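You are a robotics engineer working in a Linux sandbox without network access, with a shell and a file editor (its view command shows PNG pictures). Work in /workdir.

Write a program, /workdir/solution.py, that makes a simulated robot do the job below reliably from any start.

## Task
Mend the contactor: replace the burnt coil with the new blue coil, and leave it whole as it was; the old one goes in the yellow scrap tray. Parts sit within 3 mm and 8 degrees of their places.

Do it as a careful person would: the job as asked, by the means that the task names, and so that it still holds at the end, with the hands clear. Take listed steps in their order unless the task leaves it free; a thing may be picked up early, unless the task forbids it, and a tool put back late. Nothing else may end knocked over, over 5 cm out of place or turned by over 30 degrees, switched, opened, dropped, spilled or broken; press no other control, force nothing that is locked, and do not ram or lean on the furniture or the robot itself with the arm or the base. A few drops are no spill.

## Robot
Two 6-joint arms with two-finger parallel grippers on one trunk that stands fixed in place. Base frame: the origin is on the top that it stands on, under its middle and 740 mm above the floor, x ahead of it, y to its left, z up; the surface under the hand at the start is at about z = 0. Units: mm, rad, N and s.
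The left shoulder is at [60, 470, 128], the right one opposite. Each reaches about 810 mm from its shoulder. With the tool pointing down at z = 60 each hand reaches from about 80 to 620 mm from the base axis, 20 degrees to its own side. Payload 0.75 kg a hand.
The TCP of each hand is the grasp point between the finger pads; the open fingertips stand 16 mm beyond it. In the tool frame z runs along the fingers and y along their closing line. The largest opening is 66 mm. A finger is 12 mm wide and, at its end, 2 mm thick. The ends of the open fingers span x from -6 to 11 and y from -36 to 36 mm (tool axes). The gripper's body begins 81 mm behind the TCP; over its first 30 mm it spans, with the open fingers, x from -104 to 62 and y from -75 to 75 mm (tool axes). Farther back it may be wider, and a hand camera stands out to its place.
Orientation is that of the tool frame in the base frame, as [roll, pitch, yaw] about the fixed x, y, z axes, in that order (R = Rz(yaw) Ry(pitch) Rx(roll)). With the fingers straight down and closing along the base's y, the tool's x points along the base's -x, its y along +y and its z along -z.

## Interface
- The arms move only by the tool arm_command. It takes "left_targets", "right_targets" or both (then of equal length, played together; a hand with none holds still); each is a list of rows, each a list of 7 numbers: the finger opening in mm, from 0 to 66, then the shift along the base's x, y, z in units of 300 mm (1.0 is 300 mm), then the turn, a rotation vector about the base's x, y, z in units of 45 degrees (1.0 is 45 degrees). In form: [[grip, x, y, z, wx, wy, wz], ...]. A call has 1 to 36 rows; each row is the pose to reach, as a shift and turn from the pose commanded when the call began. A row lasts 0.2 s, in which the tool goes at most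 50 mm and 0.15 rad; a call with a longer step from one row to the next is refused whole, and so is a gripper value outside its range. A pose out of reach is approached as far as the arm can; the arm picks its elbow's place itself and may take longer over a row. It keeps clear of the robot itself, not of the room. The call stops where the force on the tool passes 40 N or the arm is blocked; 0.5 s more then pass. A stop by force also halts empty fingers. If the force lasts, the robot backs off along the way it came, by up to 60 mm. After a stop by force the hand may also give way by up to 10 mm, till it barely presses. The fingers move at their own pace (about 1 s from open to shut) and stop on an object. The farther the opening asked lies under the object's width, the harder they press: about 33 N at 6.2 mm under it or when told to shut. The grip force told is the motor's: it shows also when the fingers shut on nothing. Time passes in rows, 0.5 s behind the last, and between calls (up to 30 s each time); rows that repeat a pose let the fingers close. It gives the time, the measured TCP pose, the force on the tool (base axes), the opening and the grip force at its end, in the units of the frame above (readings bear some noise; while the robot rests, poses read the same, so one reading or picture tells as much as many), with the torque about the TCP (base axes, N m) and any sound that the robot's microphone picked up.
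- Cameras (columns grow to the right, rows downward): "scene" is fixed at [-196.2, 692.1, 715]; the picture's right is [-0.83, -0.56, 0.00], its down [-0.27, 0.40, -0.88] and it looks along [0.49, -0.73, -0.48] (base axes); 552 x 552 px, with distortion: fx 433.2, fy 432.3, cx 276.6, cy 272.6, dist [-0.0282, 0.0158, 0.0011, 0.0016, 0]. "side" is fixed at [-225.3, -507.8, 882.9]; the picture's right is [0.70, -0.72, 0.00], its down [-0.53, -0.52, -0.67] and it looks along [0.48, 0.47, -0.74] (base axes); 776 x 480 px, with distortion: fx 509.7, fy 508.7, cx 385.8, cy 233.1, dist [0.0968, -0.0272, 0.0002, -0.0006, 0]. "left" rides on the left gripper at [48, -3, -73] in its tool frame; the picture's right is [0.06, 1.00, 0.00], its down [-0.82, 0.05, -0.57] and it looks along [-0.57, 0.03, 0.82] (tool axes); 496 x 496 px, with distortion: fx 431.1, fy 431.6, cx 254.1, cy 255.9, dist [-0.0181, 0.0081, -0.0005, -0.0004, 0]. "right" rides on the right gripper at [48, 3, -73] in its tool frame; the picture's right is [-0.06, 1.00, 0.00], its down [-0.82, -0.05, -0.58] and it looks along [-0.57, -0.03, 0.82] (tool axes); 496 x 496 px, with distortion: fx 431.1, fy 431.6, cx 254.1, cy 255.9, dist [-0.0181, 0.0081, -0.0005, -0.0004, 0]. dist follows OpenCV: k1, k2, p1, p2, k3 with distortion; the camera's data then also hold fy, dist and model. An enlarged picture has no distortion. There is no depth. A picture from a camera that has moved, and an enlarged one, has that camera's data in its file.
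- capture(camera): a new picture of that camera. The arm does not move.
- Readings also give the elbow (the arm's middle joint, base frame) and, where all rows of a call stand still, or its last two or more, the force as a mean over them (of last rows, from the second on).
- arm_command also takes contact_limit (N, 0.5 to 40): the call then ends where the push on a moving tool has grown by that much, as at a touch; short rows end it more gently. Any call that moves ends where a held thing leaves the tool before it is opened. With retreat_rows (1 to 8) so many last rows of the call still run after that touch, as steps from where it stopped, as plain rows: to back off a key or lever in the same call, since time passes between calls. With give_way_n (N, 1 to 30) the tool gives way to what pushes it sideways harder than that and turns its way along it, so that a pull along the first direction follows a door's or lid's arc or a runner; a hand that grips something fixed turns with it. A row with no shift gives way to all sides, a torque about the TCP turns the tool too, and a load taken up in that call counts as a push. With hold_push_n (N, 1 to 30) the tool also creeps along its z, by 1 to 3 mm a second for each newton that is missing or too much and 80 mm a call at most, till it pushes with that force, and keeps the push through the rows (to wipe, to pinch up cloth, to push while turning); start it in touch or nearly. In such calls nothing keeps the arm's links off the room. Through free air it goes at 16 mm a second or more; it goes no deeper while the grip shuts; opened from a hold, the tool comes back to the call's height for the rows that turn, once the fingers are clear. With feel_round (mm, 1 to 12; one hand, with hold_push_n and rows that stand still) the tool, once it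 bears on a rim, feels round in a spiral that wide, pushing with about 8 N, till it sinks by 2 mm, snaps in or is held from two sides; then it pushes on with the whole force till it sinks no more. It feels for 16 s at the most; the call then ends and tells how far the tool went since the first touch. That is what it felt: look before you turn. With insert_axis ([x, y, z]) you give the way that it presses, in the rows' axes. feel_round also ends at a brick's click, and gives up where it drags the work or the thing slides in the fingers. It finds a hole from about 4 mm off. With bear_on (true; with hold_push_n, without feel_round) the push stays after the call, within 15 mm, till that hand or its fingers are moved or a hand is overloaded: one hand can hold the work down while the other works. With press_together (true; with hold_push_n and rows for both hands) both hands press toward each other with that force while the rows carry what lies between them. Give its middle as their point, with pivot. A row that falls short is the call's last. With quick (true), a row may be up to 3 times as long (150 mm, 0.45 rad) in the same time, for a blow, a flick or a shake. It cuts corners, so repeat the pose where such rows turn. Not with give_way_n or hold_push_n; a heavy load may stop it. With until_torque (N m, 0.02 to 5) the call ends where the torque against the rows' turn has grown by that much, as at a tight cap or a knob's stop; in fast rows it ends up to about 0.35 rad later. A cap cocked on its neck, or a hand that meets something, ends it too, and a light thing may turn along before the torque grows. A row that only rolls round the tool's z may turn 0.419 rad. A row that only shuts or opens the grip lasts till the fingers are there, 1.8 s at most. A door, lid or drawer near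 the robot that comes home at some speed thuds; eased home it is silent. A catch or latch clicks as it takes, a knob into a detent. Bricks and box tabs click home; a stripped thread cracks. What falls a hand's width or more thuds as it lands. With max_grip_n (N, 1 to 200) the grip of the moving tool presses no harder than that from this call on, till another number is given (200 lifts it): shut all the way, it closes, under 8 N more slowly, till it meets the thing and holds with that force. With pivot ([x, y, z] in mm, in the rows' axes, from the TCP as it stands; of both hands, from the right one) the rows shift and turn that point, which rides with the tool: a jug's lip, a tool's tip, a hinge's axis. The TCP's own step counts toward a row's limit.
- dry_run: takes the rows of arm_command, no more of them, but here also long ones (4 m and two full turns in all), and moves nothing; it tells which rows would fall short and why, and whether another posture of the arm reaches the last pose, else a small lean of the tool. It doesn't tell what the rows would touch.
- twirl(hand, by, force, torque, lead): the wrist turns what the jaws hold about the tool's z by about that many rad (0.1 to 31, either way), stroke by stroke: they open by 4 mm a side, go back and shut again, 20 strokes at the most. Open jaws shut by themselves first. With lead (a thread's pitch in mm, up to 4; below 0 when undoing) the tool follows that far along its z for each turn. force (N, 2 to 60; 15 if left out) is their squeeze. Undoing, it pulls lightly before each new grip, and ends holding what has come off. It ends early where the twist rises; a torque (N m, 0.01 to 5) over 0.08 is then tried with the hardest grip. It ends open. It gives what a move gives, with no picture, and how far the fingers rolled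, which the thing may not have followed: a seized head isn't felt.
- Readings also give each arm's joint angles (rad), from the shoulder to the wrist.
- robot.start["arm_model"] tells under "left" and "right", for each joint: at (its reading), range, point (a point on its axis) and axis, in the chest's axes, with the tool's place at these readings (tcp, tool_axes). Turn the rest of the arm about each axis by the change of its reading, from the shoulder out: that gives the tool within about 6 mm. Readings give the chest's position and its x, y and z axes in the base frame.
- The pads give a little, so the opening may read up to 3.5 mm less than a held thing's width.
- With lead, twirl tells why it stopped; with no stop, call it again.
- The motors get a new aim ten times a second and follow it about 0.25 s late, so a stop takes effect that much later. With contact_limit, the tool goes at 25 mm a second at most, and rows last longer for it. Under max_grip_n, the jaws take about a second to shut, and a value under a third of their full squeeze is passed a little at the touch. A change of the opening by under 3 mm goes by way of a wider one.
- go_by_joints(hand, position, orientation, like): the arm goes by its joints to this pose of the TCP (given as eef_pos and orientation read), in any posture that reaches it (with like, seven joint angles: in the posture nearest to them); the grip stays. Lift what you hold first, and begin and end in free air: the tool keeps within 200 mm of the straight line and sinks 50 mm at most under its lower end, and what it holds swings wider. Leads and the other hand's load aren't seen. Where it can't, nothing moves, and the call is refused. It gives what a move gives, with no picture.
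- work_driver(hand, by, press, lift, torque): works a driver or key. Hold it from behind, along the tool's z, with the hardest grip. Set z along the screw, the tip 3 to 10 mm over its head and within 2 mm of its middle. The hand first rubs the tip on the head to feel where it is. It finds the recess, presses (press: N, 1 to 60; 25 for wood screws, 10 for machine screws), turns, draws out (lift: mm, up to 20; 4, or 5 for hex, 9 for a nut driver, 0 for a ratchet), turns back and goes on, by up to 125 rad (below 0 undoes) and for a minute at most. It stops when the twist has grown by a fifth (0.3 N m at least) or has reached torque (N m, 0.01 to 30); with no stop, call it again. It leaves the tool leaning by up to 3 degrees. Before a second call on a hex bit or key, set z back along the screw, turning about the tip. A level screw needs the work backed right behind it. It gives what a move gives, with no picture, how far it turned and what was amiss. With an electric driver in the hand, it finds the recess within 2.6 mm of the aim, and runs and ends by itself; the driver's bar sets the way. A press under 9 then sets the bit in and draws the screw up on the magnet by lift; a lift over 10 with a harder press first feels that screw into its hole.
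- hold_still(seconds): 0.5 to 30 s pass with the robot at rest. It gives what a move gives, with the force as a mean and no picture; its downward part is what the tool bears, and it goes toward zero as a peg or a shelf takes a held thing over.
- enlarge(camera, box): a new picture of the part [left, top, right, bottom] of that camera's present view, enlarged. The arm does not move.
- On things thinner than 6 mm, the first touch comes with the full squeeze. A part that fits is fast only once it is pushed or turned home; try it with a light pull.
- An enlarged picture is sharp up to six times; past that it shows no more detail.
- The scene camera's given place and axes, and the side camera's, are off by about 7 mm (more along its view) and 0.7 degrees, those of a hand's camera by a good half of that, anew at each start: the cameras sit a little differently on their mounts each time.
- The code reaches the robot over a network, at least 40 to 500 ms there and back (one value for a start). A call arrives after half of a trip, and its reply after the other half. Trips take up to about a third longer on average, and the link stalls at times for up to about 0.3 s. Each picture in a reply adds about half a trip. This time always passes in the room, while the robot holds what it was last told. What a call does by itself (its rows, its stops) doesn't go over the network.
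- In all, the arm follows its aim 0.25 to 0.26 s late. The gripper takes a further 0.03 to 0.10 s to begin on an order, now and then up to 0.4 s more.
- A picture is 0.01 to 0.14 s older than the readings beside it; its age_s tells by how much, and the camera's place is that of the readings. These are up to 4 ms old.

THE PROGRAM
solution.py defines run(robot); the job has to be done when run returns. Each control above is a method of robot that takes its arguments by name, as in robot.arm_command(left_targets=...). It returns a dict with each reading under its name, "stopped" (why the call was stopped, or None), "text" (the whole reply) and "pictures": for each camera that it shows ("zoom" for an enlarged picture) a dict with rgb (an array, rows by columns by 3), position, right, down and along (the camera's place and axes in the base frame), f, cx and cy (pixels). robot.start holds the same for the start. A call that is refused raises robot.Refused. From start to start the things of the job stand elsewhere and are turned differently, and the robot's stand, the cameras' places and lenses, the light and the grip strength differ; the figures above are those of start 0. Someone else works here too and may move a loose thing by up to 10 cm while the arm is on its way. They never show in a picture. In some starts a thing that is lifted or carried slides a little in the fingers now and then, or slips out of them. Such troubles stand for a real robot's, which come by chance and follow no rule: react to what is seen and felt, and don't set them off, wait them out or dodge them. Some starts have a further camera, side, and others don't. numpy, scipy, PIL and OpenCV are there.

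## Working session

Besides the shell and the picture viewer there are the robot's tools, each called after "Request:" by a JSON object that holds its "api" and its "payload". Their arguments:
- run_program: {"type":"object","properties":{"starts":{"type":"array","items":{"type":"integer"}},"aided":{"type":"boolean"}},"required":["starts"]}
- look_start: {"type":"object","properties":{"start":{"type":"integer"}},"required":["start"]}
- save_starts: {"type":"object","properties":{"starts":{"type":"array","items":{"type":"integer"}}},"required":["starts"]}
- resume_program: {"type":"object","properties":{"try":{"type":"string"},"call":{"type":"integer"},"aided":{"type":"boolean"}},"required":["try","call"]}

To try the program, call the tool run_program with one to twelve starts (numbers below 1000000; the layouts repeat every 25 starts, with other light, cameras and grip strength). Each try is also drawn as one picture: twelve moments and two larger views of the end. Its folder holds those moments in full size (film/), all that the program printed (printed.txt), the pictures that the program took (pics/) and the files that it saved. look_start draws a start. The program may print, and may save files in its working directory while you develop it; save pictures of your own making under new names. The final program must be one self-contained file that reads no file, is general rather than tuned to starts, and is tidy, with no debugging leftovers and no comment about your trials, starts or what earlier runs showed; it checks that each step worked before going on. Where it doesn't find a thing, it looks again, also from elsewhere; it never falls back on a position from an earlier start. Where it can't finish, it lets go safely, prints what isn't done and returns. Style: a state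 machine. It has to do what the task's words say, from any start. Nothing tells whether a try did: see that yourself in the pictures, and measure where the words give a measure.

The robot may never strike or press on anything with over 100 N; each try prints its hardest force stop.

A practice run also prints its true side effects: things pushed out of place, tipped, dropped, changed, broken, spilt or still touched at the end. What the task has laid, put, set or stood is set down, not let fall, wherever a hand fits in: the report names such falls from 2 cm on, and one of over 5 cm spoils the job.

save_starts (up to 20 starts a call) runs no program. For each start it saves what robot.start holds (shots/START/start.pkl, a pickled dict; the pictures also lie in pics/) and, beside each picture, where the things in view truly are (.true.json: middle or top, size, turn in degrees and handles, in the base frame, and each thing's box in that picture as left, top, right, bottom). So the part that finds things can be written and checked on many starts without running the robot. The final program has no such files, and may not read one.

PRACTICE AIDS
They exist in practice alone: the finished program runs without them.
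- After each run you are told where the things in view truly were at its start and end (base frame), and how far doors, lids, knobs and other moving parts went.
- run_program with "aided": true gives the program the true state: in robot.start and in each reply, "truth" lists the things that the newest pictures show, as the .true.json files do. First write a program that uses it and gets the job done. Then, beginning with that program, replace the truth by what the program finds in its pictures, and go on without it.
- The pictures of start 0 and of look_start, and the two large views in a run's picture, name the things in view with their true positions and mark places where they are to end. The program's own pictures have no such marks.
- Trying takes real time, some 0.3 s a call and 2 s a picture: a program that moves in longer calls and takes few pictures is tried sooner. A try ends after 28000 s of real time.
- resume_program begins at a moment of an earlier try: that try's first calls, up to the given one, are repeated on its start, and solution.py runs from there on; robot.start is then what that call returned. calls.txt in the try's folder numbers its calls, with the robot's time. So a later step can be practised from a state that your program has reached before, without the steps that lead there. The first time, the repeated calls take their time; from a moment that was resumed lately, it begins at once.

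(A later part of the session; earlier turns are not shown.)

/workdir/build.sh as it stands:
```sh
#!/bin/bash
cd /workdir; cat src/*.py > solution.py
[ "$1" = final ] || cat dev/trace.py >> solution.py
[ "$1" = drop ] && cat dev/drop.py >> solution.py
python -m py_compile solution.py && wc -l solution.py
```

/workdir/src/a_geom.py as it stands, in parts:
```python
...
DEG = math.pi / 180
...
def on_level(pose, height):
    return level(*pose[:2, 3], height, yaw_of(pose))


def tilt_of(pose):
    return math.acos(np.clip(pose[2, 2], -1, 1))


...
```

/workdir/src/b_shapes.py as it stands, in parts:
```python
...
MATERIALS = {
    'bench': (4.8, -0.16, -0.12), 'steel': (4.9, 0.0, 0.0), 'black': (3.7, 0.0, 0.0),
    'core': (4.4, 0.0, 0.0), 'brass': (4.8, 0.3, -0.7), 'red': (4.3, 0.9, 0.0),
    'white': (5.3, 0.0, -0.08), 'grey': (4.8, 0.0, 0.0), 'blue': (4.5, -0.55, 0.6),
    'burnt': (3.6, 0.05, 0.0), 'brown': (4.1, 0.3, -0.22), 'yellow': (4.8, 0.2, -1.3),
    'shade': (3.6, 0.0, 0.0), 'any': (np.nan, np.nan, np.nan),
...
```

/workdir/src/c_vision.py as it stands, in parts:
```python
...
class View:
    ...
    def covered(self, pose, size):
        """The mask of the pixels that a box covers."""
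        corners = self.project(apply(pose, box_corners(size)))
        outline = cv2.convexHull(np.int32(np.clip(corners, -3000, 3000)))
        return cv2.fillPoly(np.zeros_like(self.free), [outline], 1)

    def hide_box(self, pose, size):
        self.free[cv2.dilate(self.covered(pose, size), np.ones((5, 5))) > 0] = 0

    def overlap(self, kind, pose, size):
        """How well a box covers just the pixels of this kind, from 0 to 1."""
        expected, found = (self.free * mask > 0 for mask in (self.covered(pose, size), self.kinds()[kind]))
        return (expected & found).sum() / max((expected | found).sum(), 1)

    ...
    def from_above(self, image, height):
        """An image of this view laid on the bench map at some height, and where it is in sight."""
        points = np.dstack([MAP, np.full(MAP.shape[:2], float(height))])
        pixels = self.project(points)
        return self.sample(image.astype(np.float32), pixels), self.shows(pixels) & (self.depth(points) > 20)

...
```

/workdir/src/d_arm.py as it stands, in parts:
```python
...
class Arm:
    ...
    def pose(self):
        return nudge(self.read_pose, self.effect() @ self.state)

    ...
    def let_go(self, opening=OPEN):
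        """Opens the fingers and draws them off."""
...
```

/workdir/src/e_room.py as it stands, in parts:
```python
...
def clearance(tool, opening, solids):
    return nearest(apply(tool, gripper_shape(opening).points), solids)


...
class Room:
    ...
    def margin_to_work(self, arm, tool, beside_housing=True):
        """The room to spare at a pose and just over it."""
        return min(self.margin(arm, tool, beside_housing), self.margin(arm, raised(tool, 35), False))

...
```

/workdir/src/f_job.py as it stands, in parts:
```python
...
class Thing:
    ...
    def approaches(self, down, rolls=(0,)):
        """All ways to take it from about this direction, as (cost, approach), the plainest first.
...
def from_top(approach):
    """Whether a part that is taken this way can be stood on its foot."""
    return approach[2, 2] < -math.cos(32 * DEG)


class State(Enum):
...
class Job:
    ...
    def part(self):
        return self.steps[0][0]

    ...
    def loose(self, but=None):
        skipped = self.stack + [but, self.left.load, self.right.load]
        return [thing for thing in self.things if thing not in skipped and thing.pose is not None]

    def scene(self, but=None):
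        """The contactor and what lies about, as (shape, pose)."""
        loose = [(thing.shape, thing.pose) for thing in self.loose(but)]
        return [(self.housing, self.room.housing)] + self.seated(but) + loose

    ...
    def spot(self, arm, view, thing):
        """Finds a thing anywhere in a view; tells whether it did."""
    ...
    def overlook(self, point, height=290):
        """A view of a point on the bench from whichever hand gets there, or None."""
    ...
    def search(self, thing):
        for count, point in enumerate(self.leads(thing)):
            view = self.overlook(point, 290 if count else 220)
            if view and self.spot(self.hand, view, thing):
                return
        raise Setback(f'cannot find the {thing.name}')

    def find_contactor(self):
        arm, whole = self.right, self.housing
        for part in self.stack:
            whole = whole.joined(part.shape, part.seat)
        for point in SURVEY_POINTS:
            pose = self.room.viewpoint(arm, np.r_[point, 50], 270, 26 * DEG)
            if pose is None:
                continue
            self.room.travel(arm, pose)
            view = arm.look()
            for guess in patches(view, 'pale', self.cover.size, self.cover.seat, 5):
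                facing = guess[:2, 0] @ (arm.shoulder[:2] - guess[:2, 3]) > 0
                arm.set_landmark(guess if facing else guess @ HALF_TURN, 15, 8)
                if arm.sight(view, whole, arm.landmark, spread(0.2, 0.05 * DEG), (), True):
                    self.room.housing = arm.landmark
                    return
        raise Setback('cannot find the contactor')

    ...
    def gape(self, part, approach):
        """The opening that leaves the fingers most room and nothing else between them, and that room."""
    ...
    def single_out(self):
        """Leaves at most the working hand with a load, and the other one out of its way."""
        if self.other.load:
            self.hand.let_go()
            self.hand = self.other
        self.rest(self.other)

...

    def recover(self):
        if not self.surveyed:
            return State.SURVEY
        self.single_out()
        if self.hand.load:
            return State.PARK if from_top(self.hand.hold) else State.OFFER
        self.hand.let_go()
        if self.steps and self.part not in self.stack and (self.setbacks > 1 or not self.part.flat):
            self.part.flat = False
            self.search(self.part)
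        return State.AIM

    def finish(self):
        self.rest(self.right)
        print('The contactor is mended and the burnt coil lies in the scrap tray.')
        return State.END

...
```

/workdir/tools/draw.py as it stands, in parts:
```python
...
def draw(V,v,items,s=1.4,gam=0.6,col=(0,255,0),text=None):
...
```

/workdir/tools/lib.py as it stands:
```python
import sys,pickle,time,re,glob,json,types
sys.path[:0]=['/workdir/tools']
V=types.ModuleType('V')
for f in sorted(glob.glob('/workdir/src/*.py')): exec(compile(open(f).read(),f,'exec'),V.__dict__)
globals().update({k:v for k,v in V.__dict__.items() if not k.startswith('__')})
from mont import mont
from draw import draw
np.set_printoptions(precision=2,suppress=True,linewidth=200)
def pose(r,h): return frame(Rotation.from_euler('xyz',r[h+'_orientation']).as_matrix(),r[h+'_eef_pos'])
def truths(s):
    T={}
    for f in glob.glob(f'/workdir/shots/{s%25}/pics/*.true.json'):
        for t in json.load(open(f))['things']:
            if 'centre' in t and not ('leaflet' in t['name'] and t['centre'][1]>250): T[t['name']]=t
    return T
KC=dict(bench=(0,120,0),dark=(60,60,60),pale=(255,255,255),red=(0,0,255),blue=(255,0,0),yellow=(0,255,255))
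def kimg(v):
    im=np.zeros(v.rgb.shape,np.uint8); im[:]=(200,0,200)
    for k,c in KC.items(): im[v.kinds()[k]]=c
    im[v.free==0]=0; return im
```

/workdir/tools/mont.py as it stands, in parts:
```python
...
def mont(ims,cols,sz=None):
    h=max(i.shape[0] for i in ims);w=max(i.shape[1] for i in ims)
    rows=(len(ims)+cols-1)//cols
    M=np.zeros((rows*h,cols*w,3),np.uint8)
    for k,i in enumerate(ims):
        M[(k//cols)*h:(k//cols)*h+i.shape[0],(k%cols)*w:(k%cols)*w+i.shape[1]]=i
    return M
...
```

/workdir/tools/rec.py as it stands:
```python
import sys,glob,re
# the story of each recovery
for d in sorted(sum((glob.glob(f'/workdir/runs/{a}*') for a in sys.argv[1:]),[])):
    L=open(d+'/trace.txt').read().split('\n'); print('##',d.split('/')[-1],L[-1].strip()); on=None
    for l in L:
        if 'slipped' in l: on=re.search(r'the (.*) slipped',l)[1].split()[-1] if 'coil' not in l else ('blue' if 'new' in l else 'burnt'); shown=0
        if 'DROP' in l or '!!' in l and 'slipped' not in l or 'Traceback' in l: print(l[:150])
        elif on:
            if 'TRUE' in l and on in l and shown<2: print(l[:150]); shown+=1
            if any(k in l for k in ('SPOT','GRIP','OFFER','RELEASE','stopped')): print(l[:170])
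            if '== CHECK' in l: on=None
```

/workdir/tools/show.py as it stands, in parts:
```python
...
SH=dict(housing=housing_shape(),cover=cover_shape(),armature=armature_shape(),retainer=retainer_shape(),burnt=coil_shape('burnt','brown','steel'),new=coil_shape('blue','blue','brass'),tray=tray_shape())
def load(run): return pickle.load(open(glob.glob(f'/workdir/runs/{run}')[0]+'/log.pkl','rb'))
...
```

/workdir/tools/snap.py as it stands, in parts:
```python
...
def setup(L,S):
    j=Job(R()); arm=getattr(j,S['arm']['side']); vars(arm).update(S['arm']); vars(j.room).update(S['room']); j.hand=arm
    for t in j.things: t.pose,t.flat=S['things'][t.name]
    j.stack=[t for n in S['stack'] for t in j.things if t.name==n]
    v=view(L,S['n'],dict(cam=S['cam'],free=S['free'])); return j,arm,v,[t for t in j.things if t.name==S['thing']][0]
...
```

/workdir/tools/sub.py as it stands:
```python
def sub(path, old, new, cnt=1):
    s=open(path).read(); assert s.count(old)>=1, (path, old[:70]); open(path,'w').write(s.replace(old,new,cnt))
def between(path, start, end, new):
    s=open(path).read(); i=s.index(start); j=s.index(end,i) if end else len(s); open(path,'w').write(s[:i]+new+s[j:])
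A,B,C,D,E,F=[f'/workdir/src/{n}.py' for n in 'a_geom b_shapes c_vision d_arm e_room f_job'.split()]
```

```bash
cd /workdir/tools && python - <<'E'
from sub import *
between(F,"    def recover(self):","    def finish(",'''    def recover(self):
        if not self.surveyed:
            return State.SURVEY
        self.single_out()
        if self.hand.load:
            return State.PARK if from_top(self.hand.hold) else State.OFFER
        self.hand.let_go()
        if self.steps and self.part not in self.stack:
            if self.hindered:
                self.review(self.part)
            if self.setbacks > 1 or not self.part.flat:
                self.part.flat = False
                self.search(self.part)
        return State.AIM

''')
sub(F,'''    def find_contactor(self):''','''    def review(self, part):
        """Looks whether anything else has come to lie beside a part."""
        view = self.overlook(part.pose[:2, 3], 250)
        for thing in self.loose(part):
            if view and thing.flat:
                self.spot(self.hand, view, thing)

    def find_contactor(self):''')
E
cd .. && ./build.sh
```

```text
1918 solution.py
```

Request:
{"api": "run_program", "payload": {"starts": [57,68,69,70,71,72,73,74], "aided": true}}

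```text
start 57: the program ran to its end; ended at 390 s after 275 calls; force stops 0; side effects: none; picture: runs/027_start57/film.png
truly, at the start (base frame, mm): new blue coil middle [223.0, 127.0, 13.0], turned -9.0 degrees; white coil retainer middle [250.0, -20.0, 51.0], turned -90.0 degrees; grey arc cover middle [250.0, -20.0, 90.0], turned -90.0 degrees; burnt coil middle [250.0, -20.0, 33.0], turned -90.0 degrees; scrap tray top [126.0, -187.0, 4.0], turned -89.0 degrees; clear fuse cover middle [320.0, 260.0, 18.0], turned -90.0 degrees; green fuse middle [220.0, 275.0, 15.0], turned -90.0 degrees; clear fuse cover middle [320.0, 320.0, 18.0], turned -90.0 degrees; yellow scrap tray middle [126.0, -187.0, 15.0], turned -89.0 degrees; red fuse middle [220.0, 321.0, 15.0], turned -90.0 degrees; leaflet middle [561.0, -37.0, 133.0], turned -101.0 degrees; clear fuse cover middle [320.0, 380.0, 18.0], turned -90.0 degrees; insulating tape middle [495.0, -350.0, 10.0], turned 90.0 degrees; green fuse middle [220.0, 367.0, 15.0], turned -90.0 degrees; marker pen middle [595.0, -420.0, 9.0], turned 115.0 degrees
truly, at the end (base frame, mm): new blue coil middle [250.0, -20.0, 33.0], turned -90.0 degrees; white coil retainer middle [250.0, -20.0, 51.0], turned -90.0 degrees; grey arc cover middle [250.0, -20.0, 90.0], turned -90.0 degrees; burnt coil middle [127.0, -186.0, 17.0], turned -89.0 degrees; scrap tray top [126.0, -187.0, 4.0], turned -89.0 degrees; clear fuse cover middle [320.0, 380.0, 18.0], turned -90.0 degrees; clear fuse cover middle [320.0, 320.0, 18.0], turned -90.0 degrees; green fuse middle [220.0, 367.0, 15.0], turned -90.0 degrees; red fuse middle [220.0, 321.0, 15.0], turned -90.0 degrees; clear fuse cover middle [320.0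, 260.0, 18.0], turned -90.0 degrees; green fuse middle [220.0, 275.0, 15.0], turned -90.0 degrees; insulating tape middle [495.0, -350.0, 10.0], turned 90.0 degrees; leaflet middle [554.0, 560.0, 133.0], turned -90.0 degrees; marker pen middle [595.0, -420.0, 9.0], turned 115.0 degrees; yellow scrap tray middle [126.0, -187.0, 15.0], turned -89.0 degrees
The contactor is mended and the burnt coil lies in the scrap tray.

start 68: the program ran to its end; ended at 800 s after 403 calls; force stops 0; side effects: none; picture: runs/027_start68/film.png
truly, at the start (base frame, mm): new blue coil middle [238.0, 76.0, 13.0], turned -6.0 degrees; white coil retainer middle [250.0, -70.0, 51.0], turned -90.0 degrees; red armature middle [250.0, -70.0, 72.0], turned -90.0 degrees; grey arc cover middle [250.0, -70.0, 90.0], turned -90.0 degrees; burnt coil middle [250.0, -70.0, 33.0], turned -90.0 degrees; scrap tray top [246.0, -267.0, 4.0], turned -69.0 degrees; leaflet middle [519.0, -54.0, 133.0], turned -76.0 degrees; clear fuse cover middle [320.0, 210.0, 18.0], turned -90.0 degrees; yellow scrap tray middle [246.0, -267.0, 15.0], turned -69.0 degrees; clear fuse cover middle [320.0, 270.0, 18.0], turned -90.0 degrees; green fuse middle [220.0, 225.0, 15.0], turned -90.0 degrees; red fuse middle [220.0, 271.0, 15.0], turned -90.0 degrees; clear fuse cover middle [320.0, 330.0, 18.0], turned -90.0 degrees; green fuse middle [220.0, 317.0, 15.0], turned -90.0 degrees; insulating tape middle [495.0, -400.0, 10.0], turned 90.0 degrees
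truly, at the end (base frame, mm): new blue coil middle [249.0, -70.0, 33.0], turned -90.0 degrees; white coil retainer middle [250.0, -70.0, 51.0], turned -90.0 degrees; red armature middle [251.0, -68.0, 72.0], turned -90.0 degrees; grey arc cover middle [250.0, -70.0, 90.0], turned -90.0 degrees; burnt coil middle [247.0, -270.0, 17.0], turned -99.0 degrees; scrap tray top [246.0, -267.0, 4.0], turned -69.0 degrees; clear fuse cover middle [320.0, 330.0, 18.0], turned -90.0 degrees; clear fuse cover middle [320.0, 270.0, 18.0], turned -90.0 degrees; green fuse middle [220.0, 317.0, 15.0], turned -90.0 degrees; red fuse middle [220.0, 271.0, 15.0], turned -90.0 degrees; yellow scrap tray middle [246.0, -267.0, 15.0], turned -69.0 degrees; clear fuse cover middle [320.0, 210.0, 18.0], turned -90.0 degrees; insulating tape middle [495.0, -400.0, 10.0], turned 90.0 degrees; green fuse middle [220.0, 225.0, 15.0], turned -90.0 degrees; leaflet middle [554.0, 510.0, 133.0], turned -90.0 degrees; marker pen middle [595.0, -470.0, 9.0], turned 115.0 degrees
PARK: the armature slipped out of the fingers
RECOVER: the left arm was stopped: stopped in row 1 (right hand): the held thing left the tool; the commanded pose is now the measured one
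GRASP: the fingers met something at the armature
CHECK: the burnt coil is not in the tray
FIT: the arc cover slipped out of the fingers
The contactor is mended and the burnt coil lies in the scrap tray.

start 69: the program ran to its end; ended at 358 s after 234 calls; force stops 0; side effects: none; picture: runs/027_start69/film.png
truly, at the start (base frame, mm): new blue coil middle [322.0, 28.0, 13.0], turned -26.0 degrees; white coil retainer middle [250.0, -70.0, 51.0], turned -90.0 degrees; red armature middle [250.0, -70.0, 72.0], turned -90.0 degrees; grey arc cover middle [250.0, -70.0, 90.0], turned -90.0 degrees; burnt coil middle [250.0, -70.0, 33.0], turned -90.0 degrees; scrap tray top [265.0, -266.0, 4.0], turned -85.0 degrees; yellow scrap tray middle [265.0, -266.0, 15.0], turned -85.0 degrees; leaflet middle [522.0, -33.0, 133.0], turned -96.0 degrees; clear fuse cover middle [320.0, 210.0, 18.0], turned -90.0 degrees; insulating tape middle [495.0, -400.0, 10.0], turned 90.0 degrees; green fuse middle [220.0, 225.0, 15.0], turned -90.0 degrees; clear fuse cover middle [320.0, 270.0, 18.0], turned -90.0 degrees; red fuse middle [220.0, 271.0, 15.0], turned -90.0 degrees; green fuse middle [220.0, 317.0, 15.0], turned -90.0 degrees; clear fuse cover middle [320.0, 330.0, 18.0], turned -90.0 degrees; marker pen middle [595.0, -470.0, 9.0], turned 115.0 degrees
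truly, at the end (base frame, mm): new blue coil middle [250.0, -70.0, 33.0], turned 90.0 degrees; white coil retainer middle [250.0, -70.0, 51.0], turned -90.0 degrees; red armature middle [250.0, -69.0, 72.0], turned -90.0 degrees; grey arc cover middle [250.0, -70.0, 90.0], turned -90.0 degrees; burnt coil middle [266.0, -267.0, 17.0], turned -115.0 degrees; scrap tray top [265.0, -266.0, 4.0], turned -85.0 degrees; clear fuse cover middle [320.0, 330.0, 18.0], turned -90.0 degrees; green fuse middle [220.0, 317.0, 15.0], turned -90.0 degrees; clear fuse cover middle [320.0, 270.0, 18.0], turned -90.0 degrees; red fuse middle [220.0, 271.0, 15.0], turned -90.0 degrees; yellow scrap tray middle [265.0, -266.0, 15.0], turned -85.0 degrees; clear fuse cover middle [320.0, 210.0, 18.0], turned -90.0 degrees; green fuse middle [220.0, 225.0, 15.0], turned -90.0 degrees; insulating tape middle [495.0, -400.0, 10.0], turned 90.0 degrees; leaflet middle [554.0, 510.0, 133.0], turned -90.0 degrees; marker pen middle [595.0, -470.0, 9.0], turned 115.0 degrees
The contactor is mended and the burnt coil lies in the scrap tray.

start 70: the program ran to its end; ended at 298 s after 238 calls; force stops 0; side effects: none; picture: runs/027_start70/film.png
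truly, at the start (base frame, mm): new blue coil middle [113.0, -78.0, 13.0], turned 61.0 degrees; white coil retainer middle [250.0, -120.0, 51.0], turned -90.0 degrees; red armature middle [250.0, -120.0, 72.0], turned -90.0 degrees; grey arc cover middle [250.0, -120.0, 90.0], turned -90.0 degrees; burnt coil middle [250.0, -120.0, 33.0], turned -90.0 degrees; scrap tray top [298.0, -316.0, 4.0], turned -67.0 degrees; yellow scrap tray middle [298.0, -316.0, 15.0], turned -67.0 degrees; leaflet middle [554.0, 460.0, 133.0], turned -90.0 degrees; clear fuse cover middle [320.0, 280.0, 18.0], turned -90.0 degrees; green fuse middle [220.0, 267.0, 15.0], turned -90.0 degrees; clear fuse cover middle [320.0, 220.0, 18.0], turned -90.0 degrees; red fuse middle [220.0, 221.0, 15.0], turned -90.0 degrees; insulating tape middle [495.0, -450.0, 10.0], turned 90.0 degrees; green fuse middle [220.0, 175.0, 15.0], turned -90.0 degrees; clear fuse cover middle [320.0, 160.0, 18.0], turned -90.0 degrees; leaflet middle [527.0, -37.0, 133.0], turned -84.0 degrees
truly, at the end (base frame, mm): new blue coil middle [250.0, -120.0, 33.0], turned 90.0 degrees; white coil retainer middle [250.0, -120.0, 51.0], turned -90.0 degrees; red armature middle [250.0, -119.0, 72.0], turned -90.0 degrees; grey arc cover middle [250.0, -120.0, 90.0], turned -90.0 degrees; burnt coil middle [299.0, -318.0, 17.0], turned -126.0 degrees; scrap tray top [298.0, -316.0, 4.0], turned -67.0 degrees; yellow scrap tray middle [298.0, -316.0, 15.0], turned -67.0 degrees; clear fuse cover middle [320.0, 280.0, 18.0], turned -90.0 degrees; green fuse middle [220.0, 267.0, 15.0], turned -90.0 degrees; clear fuse cover middle [320.0, 220.0, 18.0], turned -90.0 degrees; leaflet middle [554.0, 460.0, 133.0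], turned -90.0 degrees; red fuse middle [220.0, 221.0, 15.0], turned -90.0 degrees; insulating tape middle [495.0, -450.0, 10.0], turned 90.0 degrees; clear fuse cover middle [320.0, 160.0, 18.0], turned -90.0 degrees; green fuse middle [220.0, 175.0, 15.0], turned -90.0 degrees; marker pen middle [595.0, -520.0, 9.0], turned 115.0 degrees
The contactor is mended and the burnt coil lies in the scrap tray.

start 71: the program ran to its end; ended at 421 s after 293 calls; force stops 0; side effects: none; picture: runs/027_start71/film.png
truly, at the start (base frame, mm): new blue coil middle [233.0, 137.0, 13.0], turned 46.0 degrees; white coil retainer middle [250.0, -70.0, 51.0], turned -90.0 degrees; red armature middle [250.0, -70.0, 72.0], turned -90.0 degrees; grey arc cover middle [250.0, -70.0, 90.0], turned -90.0 degrees; burnt coil middle [250.0, -70.0, 33.0], turned -90.0 degrees; scrap tray top [220.0, -257.0, 4.0], turned -104.0 degrees; leaflet middle [482.0, 39.0, 133.0], turned -95.0 degrees; insulating tape middle [495.0, -400.0, 10.0], turned 90.0 degrees; clear fuse cover middle [320.0, 210.0, 18.0], turned -90.0 degrees; yellow scrap tray middle [220.0, -257.0, 15.0], turned -104.0 degrees; green fuse middle [220.0, 225.0, 15.0], turned -90.0 degrees; clear fuse cover middle [320.0, 270.0, 18.0], turned -90.0 degrees; red fuse middle [220.0, 271.0, 15.0], turned -90.0 degrees; marker pen middle [595.0, -470.0, 9.0], turned 115.0 degrees; green fuse middle [220.0, 317.0, 15.0], turned -90.0 degrees; clear fuse cover middle [320.0, 330.0, 18.0], turned -90.0 degrees
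truly, at the end (base frame, mm): new blue coil middle [251.0, -69.0, 33.0], turned 90.0 degrees; white coil retainer middle [250.0, -70.0, 51.0], turned -90.0 degrees; red armature middle [251.0, -70.0, 72.0], turned -90.0 degrees; grey arc cover middle [250.0, -70.0, 90.0], turned -90.0 degrees; burnt coil middle [225.0, -259.0, 17.0], turned -104.0 degrees; scrap tray top [220.0, -257.0, 4.0], turned -104.0 degrees; clear fuse cover middle [320.0, 330.0, 18.0], turned -90.0 degrees; clear fuse cover middle [320.0, 270.0, 18.0], turned -90.0 degrees; green fuse middle [220.0, 317.0, 15.0], turned -90.0 degrees; red fuse middle [220.0, 271.0, 15.0], turned -90.0 degrees; insulating tape middle [495.0, -400.0, 10.0], turned 90.0 degrees; yellow scrap tray middle [220.0, -257.0, 15.0], turned -104.0 degrees; leaflet middle [554.0, 510.0, 133.0], turned -90.0 degrees; clear fuse cover middle [320.0, 210.0, 18.0], turned -90.0 degrees; green fuse middle [220.0, 225.0, 15.0], turned -90.0 degrees; marker pen middle [595.0, -470.0, 9.0], turned 115.0 degrees
The contactor is mended and the burnt coil lies in the scrap tray.

start 72: the program ran to its end; ended at 336 s after 264 calls; force stops 0; side effects: none; picture: runs/027_start72/film.png
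truly, at the start (base frame, mm): new blue coil middle [207.0, 131.0, 13.0], turned -137.0 degrees; white coil retainer middle [250.0, -70.0, 51.0], turned -90.0 degrees; grey arc cover middle [250.0, -70.0, 90.0], turned -90.0 degrees; burnt coil middle [250.0, -70.0, 33.0], turned -90.0 degrees; scrap tray top [223.0, -230.0, 4.0], turned -77.0 degrees; leaflet middle [446.0, -109.0, 133.0], turned -92.0 degrees; clear fuse cover middle [320.0, 210.0, 18.0], turned -90.0 degrees; clear fuse cover middle [320.0, 270.0, 18.0], turned -90.0 degrees; green fuse middle [220.0, 225.0, 15.0], turned -90.0 degrees; yellow scrap tray middle [223.0, -230.0, 15.0], turned -77.0 degrees; red fuse middle [220.0, 271.0, 15.0], turned -90.0 degrees; clear fuse cover middle [320.0, 330.0, 18.0], turned -90.0 degrees; green fuse middle [220.0, 317.0, 15.0], turned -90.0 degrees; insulating tape middle [495.0, -400.0, 10.0], turned 90.0 degrees
truly, at the end (base frame, mm): new blue coil middle [250.0, -70.0, 33.0], turned -90.0 degrees; white coil retainer middle [250.0, -70.0, 51.0], turned -90.0 degrees; grey arc cover middle [250.0, -70.0, 90.0], turned -90.0 degrees; burnt coil middle [223.0, -229.0, 17.0], turned -107.0 degrees; scrap tray top [223.0, -230.0, 4.0], turned -77.0 degrees; clear fuse cover middle [320.0, 330.0, 18.0], turned -90.0 degrees; green fuse middle [220.0, 317.0, 15.0], turned -90.0 degrees; clear fuse cover middle [320.0, 270.0, 18.0], turned -90.0 degrees; red fuse middle [220.0, 271.0, 15.0], turned -90.0 degrees; clear fuse cover middle [320.0, 210.0, 18.0], turned -90.0 degrees; insulating tape middle [495.0, -400.0, 10.0], turned 90.0 degrees; green fuse middle [220.0, 225.0, 15.0], turned -90.0 degrees; yellow scrap tray middle [223.0, -230.0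, 15.0], turned -77.0 degrees; leaflet middle [554.0, 510.0, 133.0], turned -90.0 degrees; leaflet middle [446.0, -109.0, 133.0], turned -92.0 degrees; marker pen middle [595.0, -470.0, 9.0], turned 115.0 degrees
The contactor is mended and the burnt coil lies in the scrap tray.

start 73: the program ran to its end; ended at 501 s after 329 calls; force stops 0; side effects: none; picture: runs/027_start73/film.png
truly, at the start (base frame, mm): new blue coil middle [75.0, 68.0, 13.0], turned -67.0 degrees; white coil retainer middle [250.0, -70.0, 51.0], turned -90.0 degrees; red armature middle [250.0, -70.0, 72.0], turned -90.0 degrees; grey arc cover middle [250.0, -70.0, 90.0], turned -90.0 degrees; burnt coil middle [250.0, -70.0, 33.0], turned -90.0 degrees; scrap tray top [214.0, -290.0, 4.0], turned -63.0 degrees; leaflet middle [439.0, -54.0, 133.0], turned -88.0 degrees; clear fuse cover middle [320.0, 210.0, 18.0], turned -90.0 degrees; green fuse middle [220.0, 225.0, 15.0], turned -90.0 degrees; clear fuse cover middle [320.0, 270.0, 18.0], turned -90.0 degrees; red fuse middle [220.0, 271.0, 15.0], turned -90.0 degrees; yellow scrap tray middle [214.0, -290.0, 15.0], turned -63.0 degrees; green fuse middle [220.0, 317.0, 15.0], turned -90.0 degrees; clear fuse cover middle [320.0, 330.0, 18.0], turned -90.0 degrees; insulating tape middle [495.0, -400.0, 10.0], turned 90.0 degrees
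truly, at the end (base frame, mm): new blue coil middle [250.0, -70.0, 33.0], turned -90.0 degrees; white coil retainer middle [250.0, -69.0, 51.0], turned -90.0 degrees; red armature middle [251.0, -68.0, 72.0], turned -90.0 degrees; grey arc cover middle [250.0, -70.0, 90.0], turned -90.0 degrees; burnt coil middle [213.0, -289.0, 17.0], turned -92.0 degrees; scrap tray top [214.0, -290.0, 4.0], turned -63.0 degrees; clear fuse cover middle [320.0, 330.0, 18.0], turned -90.0 degrees; green fuse middle [220.0, 317.0, 15.0], turned -90.0 degrees; clear fuse cover middle [320.0, 270.0, 18.0], turned -90.0 degrees; red fuse middle [220.0, 271.0, 15.0], turned -90.0 degrees; yellow scrap tray middle [214.0, -290.0, 15.0], turned -63.0 degrees; clear fuse cover middle [320.0, 210.0, 18.0], turned -90.0 degrees; insulating tape middle [495.0, -400.0, 10.0], turned 90.0 degrees; green fuse middle [220.0, 225.0, 15.0], turned -90.0 degrees; leaflet middle [554.0, 510.0, 133.0], turned -90.0 degrees; marker pen middle [595.0, -470.0, 9.0], turned 115.0 degrees
PARK: the new coil slipped out of the fingers
CHECK: the burnt coil is not in the tray
The contactor is mended and the burnt coil lies in the scrap tray.

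start 74: the program ran to its end; ended at 396 s after 281 calls; force stops 0; side effects: none; picture: runs/027_start74/film.png
truly, at the start (base frame, mm): new blue coil middle [275.0, 61.0, 13.0], turned -173.0 degrees; white coil retainer middle [250.0, -70.0, 51.0], turned -90.0 degrees; red armature middle [250.0, -70.0, 72.0], turned -90.0 degrees; grey arc cover middle [250.0, -70.0, 90.0], turned -90.0 degrees; burnt coil middle [250.0, -70.0, 33.0], turned -90.0 degrees; scrap tray top [276.0, -241.0, 4.0], turned -78.0 degrees; yellow scrap tray middle [276.0, -241.0, 15.0], turned -78.0 degrees; leaflet middle [533.0, 15.0, 133.0], turned -74.0 degrees; clear fuse cover middle [320.0, 210.0, 18.0], turned -90.0 degrees; green fuse middle [220.0, 225.0, 15.0], turned -90.0 degrees; insulating tape middle [495.0, -400.0, 10.0], turned 90.0 degrees; clear fuse cover middle [320.0, 270.0, 18.0], turned -90.0 degrees; red fuse middle [220.0, 271.0, 15.0], turned -90.0 degrees; green fuse middle [220.0, 317.0, 15.0], turned -90.0 degrees; clear fuse cover middle [320.0, 330.0, 18.0], turned -90.0 degrees; marker pen middle [595.0, -470.0, 9.0], turned 115.0 degrees
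truly, at the end (base frame, mm): new blue coil middle [250.0, -69.0, 33.0], turned 90.0 degrees; white coil retainer middle [250.0, -70.0, 51.0], turned -90.0 degrees; red armature middle [250.0, -70.0, 72.0], turned -90.0 degrees; grey arc cover middle [250.0, -70.0, 90.0], turned -90.0 degrees; burnt coil middle [277.0, -241.0, 17.0], turned -108.0 degrees; scrap tray top [276.0, -241.0, 4.0], turned -78.0 degrees; clear fuse cover middle [320.0, 330.0, 18.0], turned -90.0 degrees; green fuse middle [220.0, 317.0, 15.0], turned -90.0 degrees; clear fuse cover middle [320.0, 270.0, 18.0], turned -90.0 degrees; red fuse middle [220.0, 271.0, 15.0], turned -90.0 degrees; yellow scrap tray middle [276.0, -241.0, 15.0], turned -78.0 degrees; clear fuse cover middle [320.0, 210.0, 18.0], turned -90.0 degrees; insulating tape middle [495.0, -400.0, 10.0], turned 90.0 degrees; green fuse middle [220.0, 225.0, 15.0], turned -90.0 degrees; leaflet middle [554.0, 510.0, 133.0], turned -90.0 degrees; marker pen middle [595.0, -470.0, 9.0], turned 115.0 degrees
GRASP: the retainer is no longer under the hand
The contactor is mended and the burnt coil lies in the scrap tray.
```

```bash
cd /workdir && python tools/rec.py 027_start68 027_start73 | cut -c1-170; for s in 68 73; do grep -B8 -A2 "not in the tray" runs/027_start$s/trace.txt | cut -c1-150; done; grep -B16 -A3 "met something" runs/027_start68/trace.txt | cut -c1-220
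```

```text
## 027_start68 800.0 cpu 297 pictures 117
 141.5  l #89 cmd n2 g66 (313.0 399.6 230.2 y-179.8 t0.3) o66.0 F [ 0.2  0.5 -0.4]  stopped in row 1 (right hand): the held thing left the tool; the commanded pose is now
 141.5 !! Setback('the left arm was stopped: stopped in row 1 (right hand): the held thing left the tool; the commanded pose is now the measured one')
 148.0       TRUE red armature [179.0, -72.0, 14.0] -90.0 55
 148.0   SPOT v26 armature (169.2 -68.9 15.1 y-89.5 t54.4) 17s
 148.0   GRIP right across [-0.1 -0.4  0.9] along [-0.2 -0.9 -0.4] at [38.6 18.5 12. ] gape [36.  -2.5] spare 108
 181.1   SPOT v27 armature (169.7 -69.3 15.5 y-89.2 t54.7) 16s
 203.7  r #100 cmd n12 g36 (195.2 -120.2 97.9 y-98.1 t15.3) o35.6 F [-2.6 -1.7  0. ] cont=20 stopped in row 8 (right hand): the force on the tool changed by as much as wa
 203.7 !! Setback('the fingers met something at the armature')
 209.9   SPOT v28 arc cover no 1s
 209.9   SPOT v28 new coil (136.8 59.1 13.0 y90.7 t0.0) 1s
 209.9   SPOT v28 scrap tray no 0s
 214.4   SPOT v29 armature (169.4 -68.3 14.5 y-89.4 t54.3) 20s
 214.4   GRIP right across [-0.  -0.4  0.9] along [-0.  -0.9 -0.4] at [-2.9 14.  12. ] gape [36.  -2.5] spare 81
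 246.3   SPOT v30 armature (169.5 -68.2 14.4 y-89.3 t54.5) 17s
 276.6       TRUE red armature [184.0, -72.0, 14.0] -90.0 55
 294.1 == OFFER armature
 332.5 == RELEASE armature
 491.7 !! Setback('the burnt coil is not in the tray')
 712.7       TRUE grey arc cover [360.0, -85.0, 12.0] -86.0 0
 712.7   SPOT v105 arc cover (350.1 -79.8 11.4 y-86.0 t0.7) 20s
 712.7   GRIP right across [ 0. -1.  0.] along [-0.  0. -1.] at [-2.9  0.  22. ] gape [66.   6.3] spare 22
 735.1   SPOT v106 arc cover (350.2 -79.7 11.4 y-85.9 t0.4) 17s
 767.4       TRUE grey arc cover [358.0, -86.0, 31.0] -86.0 1
## 027_start73 501.3 cpu 132 pictures 107
  80.1       TRUE new blue coil [135.0, 57.0, 13.0] -71.0 0
  80.1   SPOT v15 new coil (131.3 54.7 12.3 y109.0 t0.3) 16s
  80.1   GRIP right across [0. 1. 0.] along [-0.  0. -1.] at [ 3.1  0.  28.5] gape [66. 11.] spare 24
  99.0   SPOT v16 new coil (132.1 54.4 12.5 y109.0 t0.3) 13s
 123.3       TRUE new blue coil [135.0, 55.0, 27.0] -71.0 1
 271.9 !! Setback('the burnt coil is not in the tray')
 487.5  r #223 cmd n2 g58 (240.5 -262.0 30.3 y-99.2 t1.5) o58.4 F [0.8 0.6 1.9]   
 489.0  r #224 cmd n4 g58 (239.3 -260.9 59.9 y-99.1 t1.6) o58.4 F [ 0.1 -0.6 -3. ]   
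 490.4  r #225 cmd n2 g66 (238.7 -260.3 60.4 y-99.1 t1.6) o65.9 F [ 0.   0.5 -2.4]   
 490.4 == CHECK burnt coil
 491.7  r #226 cmd n3 g66 (236.9 -294.7 97.1 y-98.5 t1.1) o65.9 F [ 3.   2.5 -1.1]   
 491.7       TRUE burnt coil [248.0, -268.0, 17.0] -100.0 0
 491.7    v57 housing 0.90/233 (241.6 -66.1 -1.9 y-89.6 t0.2) d 2.3 0.3 m3
 491.7    v57 burnt 0.88/142 (240.9 -263.3 2.2 y-99.7 t0.9) d 2.0 0.9 m1
 491.7 !! Setback('the burnt coil is not in the tray')
 491.7 == RECOVER burnt coil
 493.4  l #228 cmd n2 g66 (311.3 400.1 234.8 y-179.9 t0.8) o65.9 F [ 0.1  0.3 -0.3]   
 268.0  r #163 cmd n2 g58 (209.9 -287.9 32.2 y-91.9 t0.9) o58.4 F [0.1 0.  2. ]   
 269.4  r #164 cmd n4 g58 (210.7 -287.1 62.8 y-92.0 t1.0) o58.4 F [-0.2  0.1 -2.7]   
 270.6  r #165 cmd n2 g66 (210.5 -286.8 63.1 y-92.1 t1.3) o66.0 F [ 1.4  0.2 -2.8]   
 270.6 == CHECK burnt coil
 271.9  r #166 cmd n3 g66 (209.2 -327.7 96.5 y-92.4 t0.3) o66.0 F [ 2.8  2.2 -0.6]   
 271.9       TRUE burnt coil [215.0, -288.0, 17.0] -92.0 0
 271.9    v48 housing 0.91/215 (246.3 -72.6 0.2 y-90.3 t0.1) d 0.5 0.1 m0
 271.9    v48 burnt 0.86/142 (209.9 -290.1 1.4 y-92.8 t0.9) d 3.1 1.0 m1
 271.9 !! Setback('the burnt coil is not in the tray')
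 271.9 == RECOVER burnt coil
 273.3  l #168 cmd n2 g66 (310.3 399.4 230.4 y-179.6 t0.4) o65.7 F [3.6 0.3 2.1]   
 148.0 == FIND armature
 148.0   GRIP right across [-0.1 -0.4  0.9] along [-0.2 -0.9 -0.4] at [38.6 18.5 12. ] gape [36.  -2.5] spare 108
 180.2  r #95 cmd n5 g66 (190.7 -144.6 123.8 y-97.8 t16.4) o65.8 F [0.5 3.8 1.6]   
 181.1  r #96 cmd n1 g66 (188.9 -148.8 116.7 y-97.0 t16.0) o65.8 F [0.6 0.5 0.9]   
 181.1    v27 housing 0.83/398 (240.3 -66.6 -0.2 y-89.5 t0.1) d 1.3 0.1 m2
 181.1    v27 armature 0.86/276 (179.3 -68.3 7.6 y-89.2 t54.5) d 0.8 0.4 m0
 181.1    v27 armature 0.85/279 (179.0 -66.4 5.8 y-89.2 t54.4) d 8.4 5.4 m3
 181.1    v27 armature 0.88/278 (179.5 -69.3 8.6 y-89.2 t54.7) d 7.1 2.0 m2
 181.1    v27 armature 0.65/184 (153.0 -59.7 8.0 y91.0 t111.5) d 3.3 4.7 m1
 181.1    v27 armature 0.64/164 (154.7 -51.4 2.1 y91.6 t99.8) d 4.6 10.7 m2
 181.1    v27 armature 0.74/184 (184.2 -74.6 21.4 y-89.1 t110.1) d 3.3 6.6 m1
 181.1   SPOT v27 armature (169.7 -69.3 15.5 y-89.2 t54.7) 16s
 181.1 == GRASP armature
 199.6  r #98 cmd n2 g66 (197.8 -127.5 116.7 y-96.6 t15.0) o65.8 F [-3.3 -4.4 -1.2]   
 201.1  r #99 cmd n2 g36 (197.9 -127.1 116.8 y-96.5 t15.0) o35.6 F [-1.3 -2.2 -0.3]   
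 203.7  r #100 cmd n12 g36 (195.2 -120.2 97.9 y-98.1 t15.3) o35.6 F [-2.6 -1.7  0. ] cont=20 stopped in row 8 (right hand): the force on the tool changed by as much as was asked; the commanded pose now lies on the row's 
 203.7 !! Setback('the fingers met something at the armature')
 203.7 == RECOVER armature
 204.9  l #101 cmd n2 g66 (309.2 398.7 229.5 y179.8 t0.1) o66.0 F [ 2.3 -0.2  1.1]   
 206.5  r #102 cmd n2 g66 (181.4 -119.3 101.6 y-97.5 t15.6) o64.2 F [-9.5 -9.1  8.7]   
```

```bash
cd /workdir/tools && cat > t13.py <<'E'
from show import *
ims=[]
for d in sorted(glob.glob('/workdir/runs/02[5-7]*')):
    run=d.split('/')[-1]; L=load(run); st=''; out=[]; tray=None
    for l in L['lines']:
        if '== ' in l: st=l.split('== ')[1]
        m=re.search(r'v(\d+) (tray|burnt) ',l)
        if not m: continue
        n=int(m[1])
        if m[2]=='tray' and st.startswith('AIM'): tray=on_level([f for f in L['fits'] if f['n']==n and f['name']=='tray'][-1]['pose'],0)
        if m[2]=='burnt' and tray is not None and st.startswith(('CHECK','SCRAP')):
            f=[f for f in L['fits'] if f['n']==n and f['name']=='burnt'][-1]; v=view(L,n,f); v.hide_box(f['pose'],np.array([50,44,26.])); sz=np.array([130,110,30.])
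            o=v.overlap('yellow',tray,sz); out.append(f"{st[0]}{o:.2f}")
            if o<0.62 and len(ims)<8: ims+=[draw(V,v,[(SH['tray'],tray)],0.65,0.75,text=f'{run} {n}'),cv2.resize(kimg(v),None,fx=.65,fy=.65)]
    print(run,*out)
cv2.imwrite('/workdir/view/a.png',mont(ims,4))
E
OMP_NUM_THREADS=1 python t13.py
```

```text
025_start51
025_start54 S0.95 S0.92 C0.95
025_start55 S0.77 S0.77 S0.81 C0.64
025_start56 S0.80 S0.84 C0.70
026_start49 S0.87 S0.87 C0.80
026_start57 S0.86 S0.85 C0.68
026_start58 S0.86 S0.82 C0.84
026_start59 S0.87 S0.87 C0.69
026_start60 S0.81 S0.84 C0.79
026_start61 S0.87 S0.90 C0.94
026_start62 S0.83 S0.85 C0.68
026_start63 S0.87 S0.86 C0.87
026_start64 S0.82 S0.83 C0.75
026_start65 S0.89 S0.88 C0.74
026_start66 S0.82 S0.84 C0.71
026_start67 S0.79 S0.84 C0.60
027_start57 S0.87 S0.85 C0.67
027_start68 S0.85 S0.86 C0.58 S0.92 S0.91 C0.61
027_start69 S0.84 S0.85 C0.82
027_start70 S0.82 S0.82 C0.91
027_start71 S0.87 S0.90 C0.68
027_start72 S0.85 S0.89 C0.71
027_start73 S0.77 S0.82 C0.58 S0.71 S0.78 C0.61
027_start74 S0.87 S0.89 C0.73
```

View /workdir/view/a.png

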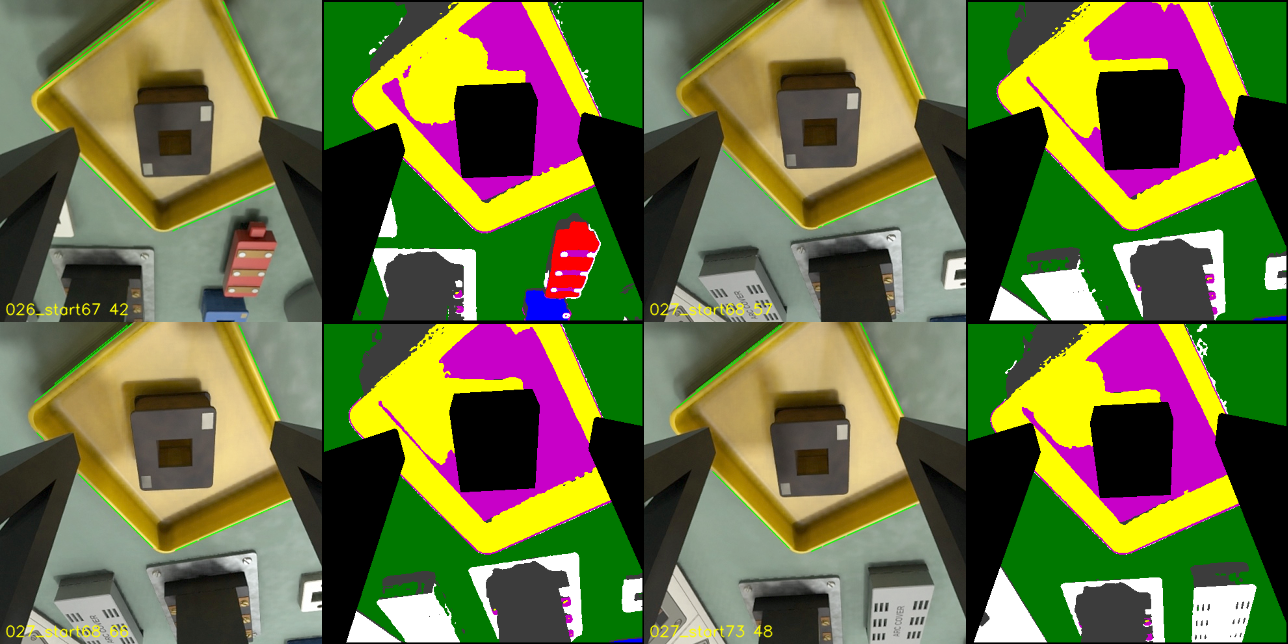

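```bash
cd /workdir/tools && cat > t14.py <<'E'
from show import *
ins=[];outs=[];rows=[]
for d in sorted(glob.glob('/workdir/runs/02[5-7]*')):
    run=d.split('/')[-1]; L=load(run); st=''; tray=None
    for l in L['lines']:
        if '== ' in l: st=l.split('== ')[1]
        m=re.search(r'v(\d+) (tray|burnt) ',l)
        if not m: continue
        n=int(m[1])
        if m[2]=='tray' and st.startswith('AIM'): tray=on_level([f for f in L['fits'] if f['n']==n and f['name']=='tray'][-1]['pose'],0)
        if m[2]=='burnt' and tray is not None and st.startswith(('CHECK','SCRAP')):
            f=[f for f in L['fits'] if f['n']==n and f['name']=='burnt'][-1]; v=view(L,n,f); v.hide_box(f['pose'],np.array([50,44,26.])); sz=np.array([130,110,30.])
            colour=cv2.GaussianBlur(v.colour,(0,0),1.0); laid,seen=v.from_above(colour,0)
            greens=laid[seen&(abs(laid[...,1]+0.2)<0.15)&(abs(laid[...,2]+0.14)<0.16)]; bench=np.median(greens,0) if len(greens)>200 else MATERIALS['bench']
            c=colour-bench; cov=v.covered(tray,sz)>0; fr=v.free>0
            inner=(v.covered(tray,np.array([110,90,4.]))>0)&fr
            r=[]
            for tb,tr in ((-0.45,0.1),(-0.25,0.15),(-0.16,0.2),(-0.1,0.22)):
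                k=(c[...,2]<tb)&(c[...,1]>tr)&fr; r.append((k&cov).sum()/((k|cov)&fr).sum())
            rows.append(r); ins.append(np.r_[np.percentile(c[inner][:,1],[5,50]),np.percentile(c[inner][:,2],[50,95])])
print(np.percentile(rows,[0,5,50,100],axis=0)); print(np.percentile(ins,[0,5,50,95,100],axis=0))
E
OMP_NUM_THREADS=1 python t14.py
cat > t15.py <<'E'
from snap import *
L=load('027_start68'); S=L['snaps'][1]; j,arm,v,t=setup(L,S); t.pose=S['found']
for a in (j.left,j.right): a.mount=arm.mount
j.steps=[(t,State.PARK)]
names=['housing']+[x.name for x in j.stack]+[x.name for x in j.loose(t)]+['bench','self']
print(names); out=[]
for cost,ap in t.approaches(-t.pose[2,:3],(0,-12,12,-24,24)):
    o,room=j.gape(t,ap); tool=t.pose@ap
    if room>-3: out.append((cost+8*max(3-room,0),cost,ap,o,room))
out.sort(key=lambda x:x[0]); print(len(out))
for tot,cost,ap,o,room in out[:10]+sorted(out,key=lambda x:-x[4])[:6]:
    tool=t.pose@ap; print(round(tot),round(cost),ap[:3,1],ap[:3,2],ap[:3,3],o,'tilt',round(180-tilt_of(tool)/DEG),[round(clearance(tool,o,[s]),1) for s in j.scene(t)[:1]+[j.bench,(t.shape,t.pose)]],round(j.room.margin_to_work(j.right,tool,False)))
E
OMP_NUM_THREADS=1 python t15.py | sed 's/np.float64//g'
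```

```text
[[0.58 0.86 0.86 0.84]
 [0.61 0.93 0.9  0.9 ]
 [0.84 0.97 0.96 0.95]
 [0.95 1.   1.   1.  ]]
[[ 0.17  0.27 -1.12 -0.59]
 [ 0.21  0.29 -0.94 -0.43]
 [ 0.26  0.34 -0.73 -0.33]
 [ 0.3   0.38 -0.38 -0.26]
 [ 0.32  0.42 -0.35 -0.23]]
['housing', 'burnt coil', 'retainer', 'arc cover', 'new coil', 'scrap tray', 'bench', 'self']
107
148 104 [-0.01 -0.41  0.91] [-0.01 -0.91 -0.41] [-2.86 10.04 12.  ] 31.0 tilt 11 [(0.6), (6.3), (-2.5)] 78
148 104 [ 0.01  0.41 -0.91] [-0.01 -0.91 -0.41] [ 3.14  9.96 12.  ] 31.0 tilt 11 [(0.6), (6.3), (-2.5)] 7
156 111 [-0.08  0.4  -0.91] [ 0.18 -0.9  -0.41] [-0.24 11.03 12.  ] 31.0 tilt 15 [(-1.9), (5.8), (-2.5)] 25
156 111 [-0.01 -0.41  0.91] [-0.01 -0.91 -0.41] [ 9.14  9.88 12.  ] 31.0 tilt 11 [(0.6), (6.3), (-2.5)] 82
156 111 [ 0.01  0.41 -0.91] [-0.01 -0.91 -0.41] [-8.86 10.12 12.  ] 31.0 tilt 11 [(0.6), (6.3), (-2.5)] 6
156 111 [-0.01 -0.41  0.91] [-0.01 -0.91 -0.41] [-14.86  10.2   12.  ] 31.0 tilt 11 [(0.1), (6.3), (-2.5)] 75
156 111 [-0.09 -0.4   0.91] [-0.2  -0.89 -0.41] [ 0.54 11.02 12.  ] 31.0 tilt 15 [(-2.5), (5.8), (-2.5)] 86
156 112 [ 0.01  0.41 -0.91] [-0.01 -0.91 -0.41] [ 3.19 13.96 12.  ] 31.0 tilt 11 [(2.6), (9.6), (-2.5)] 8
156 112 [-0.01 -0.41  0.91] [-0.01 -0.91 -0.41] [-2.81 14.04 12.  ] 31.0 tilt 11 [(2.6), (9.6), (-2.5)] 80
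158 111 [ 0.08 -0.4   0.91] [ 0.18 -0.9  -0.41] [-6.13  9.86 12.  ] 31.0 tilt 15 [(-2.9), (6.2), (-2.5)] 71
185 149 [ 0.17  0.37 -0.91] [-0.38 -0.83 -0.41] [47.42 12.25 12.  ] 36.0 tilt 24 [(-1.5), (8.3), (-0.5)] -25
159 120 [ 0.01  0.41 -0.91] [-0.01 -0.91 -0.41] [ 3.25 17.96 12.  ] 36.0 tilt 11 [(0.3), (12.3), (-0.4)] 9
159 120 [-0.01 -0.41  0.91] [-0.01 -0.91 -0.41] [-2.75 18.04 12.  ] 36.0 tilt 11 [(0.3), (12.3), (-0.3)] 83
166 127 [ 0.01  0.41 -0.91] [-0.01 -0.91 -0.41] [-8.75 18.12 12.  ] 36.0 tilt 11 [(0.3), (12.3), (-0.3)] 7
166 127 [-0.01 -0.41  0.91] [-0.01 -0.91 -0.41] [-14.75  18.2   12.  ] 36.0 tilt 11 [(0.3), (12.3), (-0.3)] 80
166 127 [-0.01 -0.41  0.91] [-0.01 -0.91 -0.41] [ 9.25 17.88 12.  ] 36.0 tilt 11 [(0.3), (12.3), (-0.3)] 87
```

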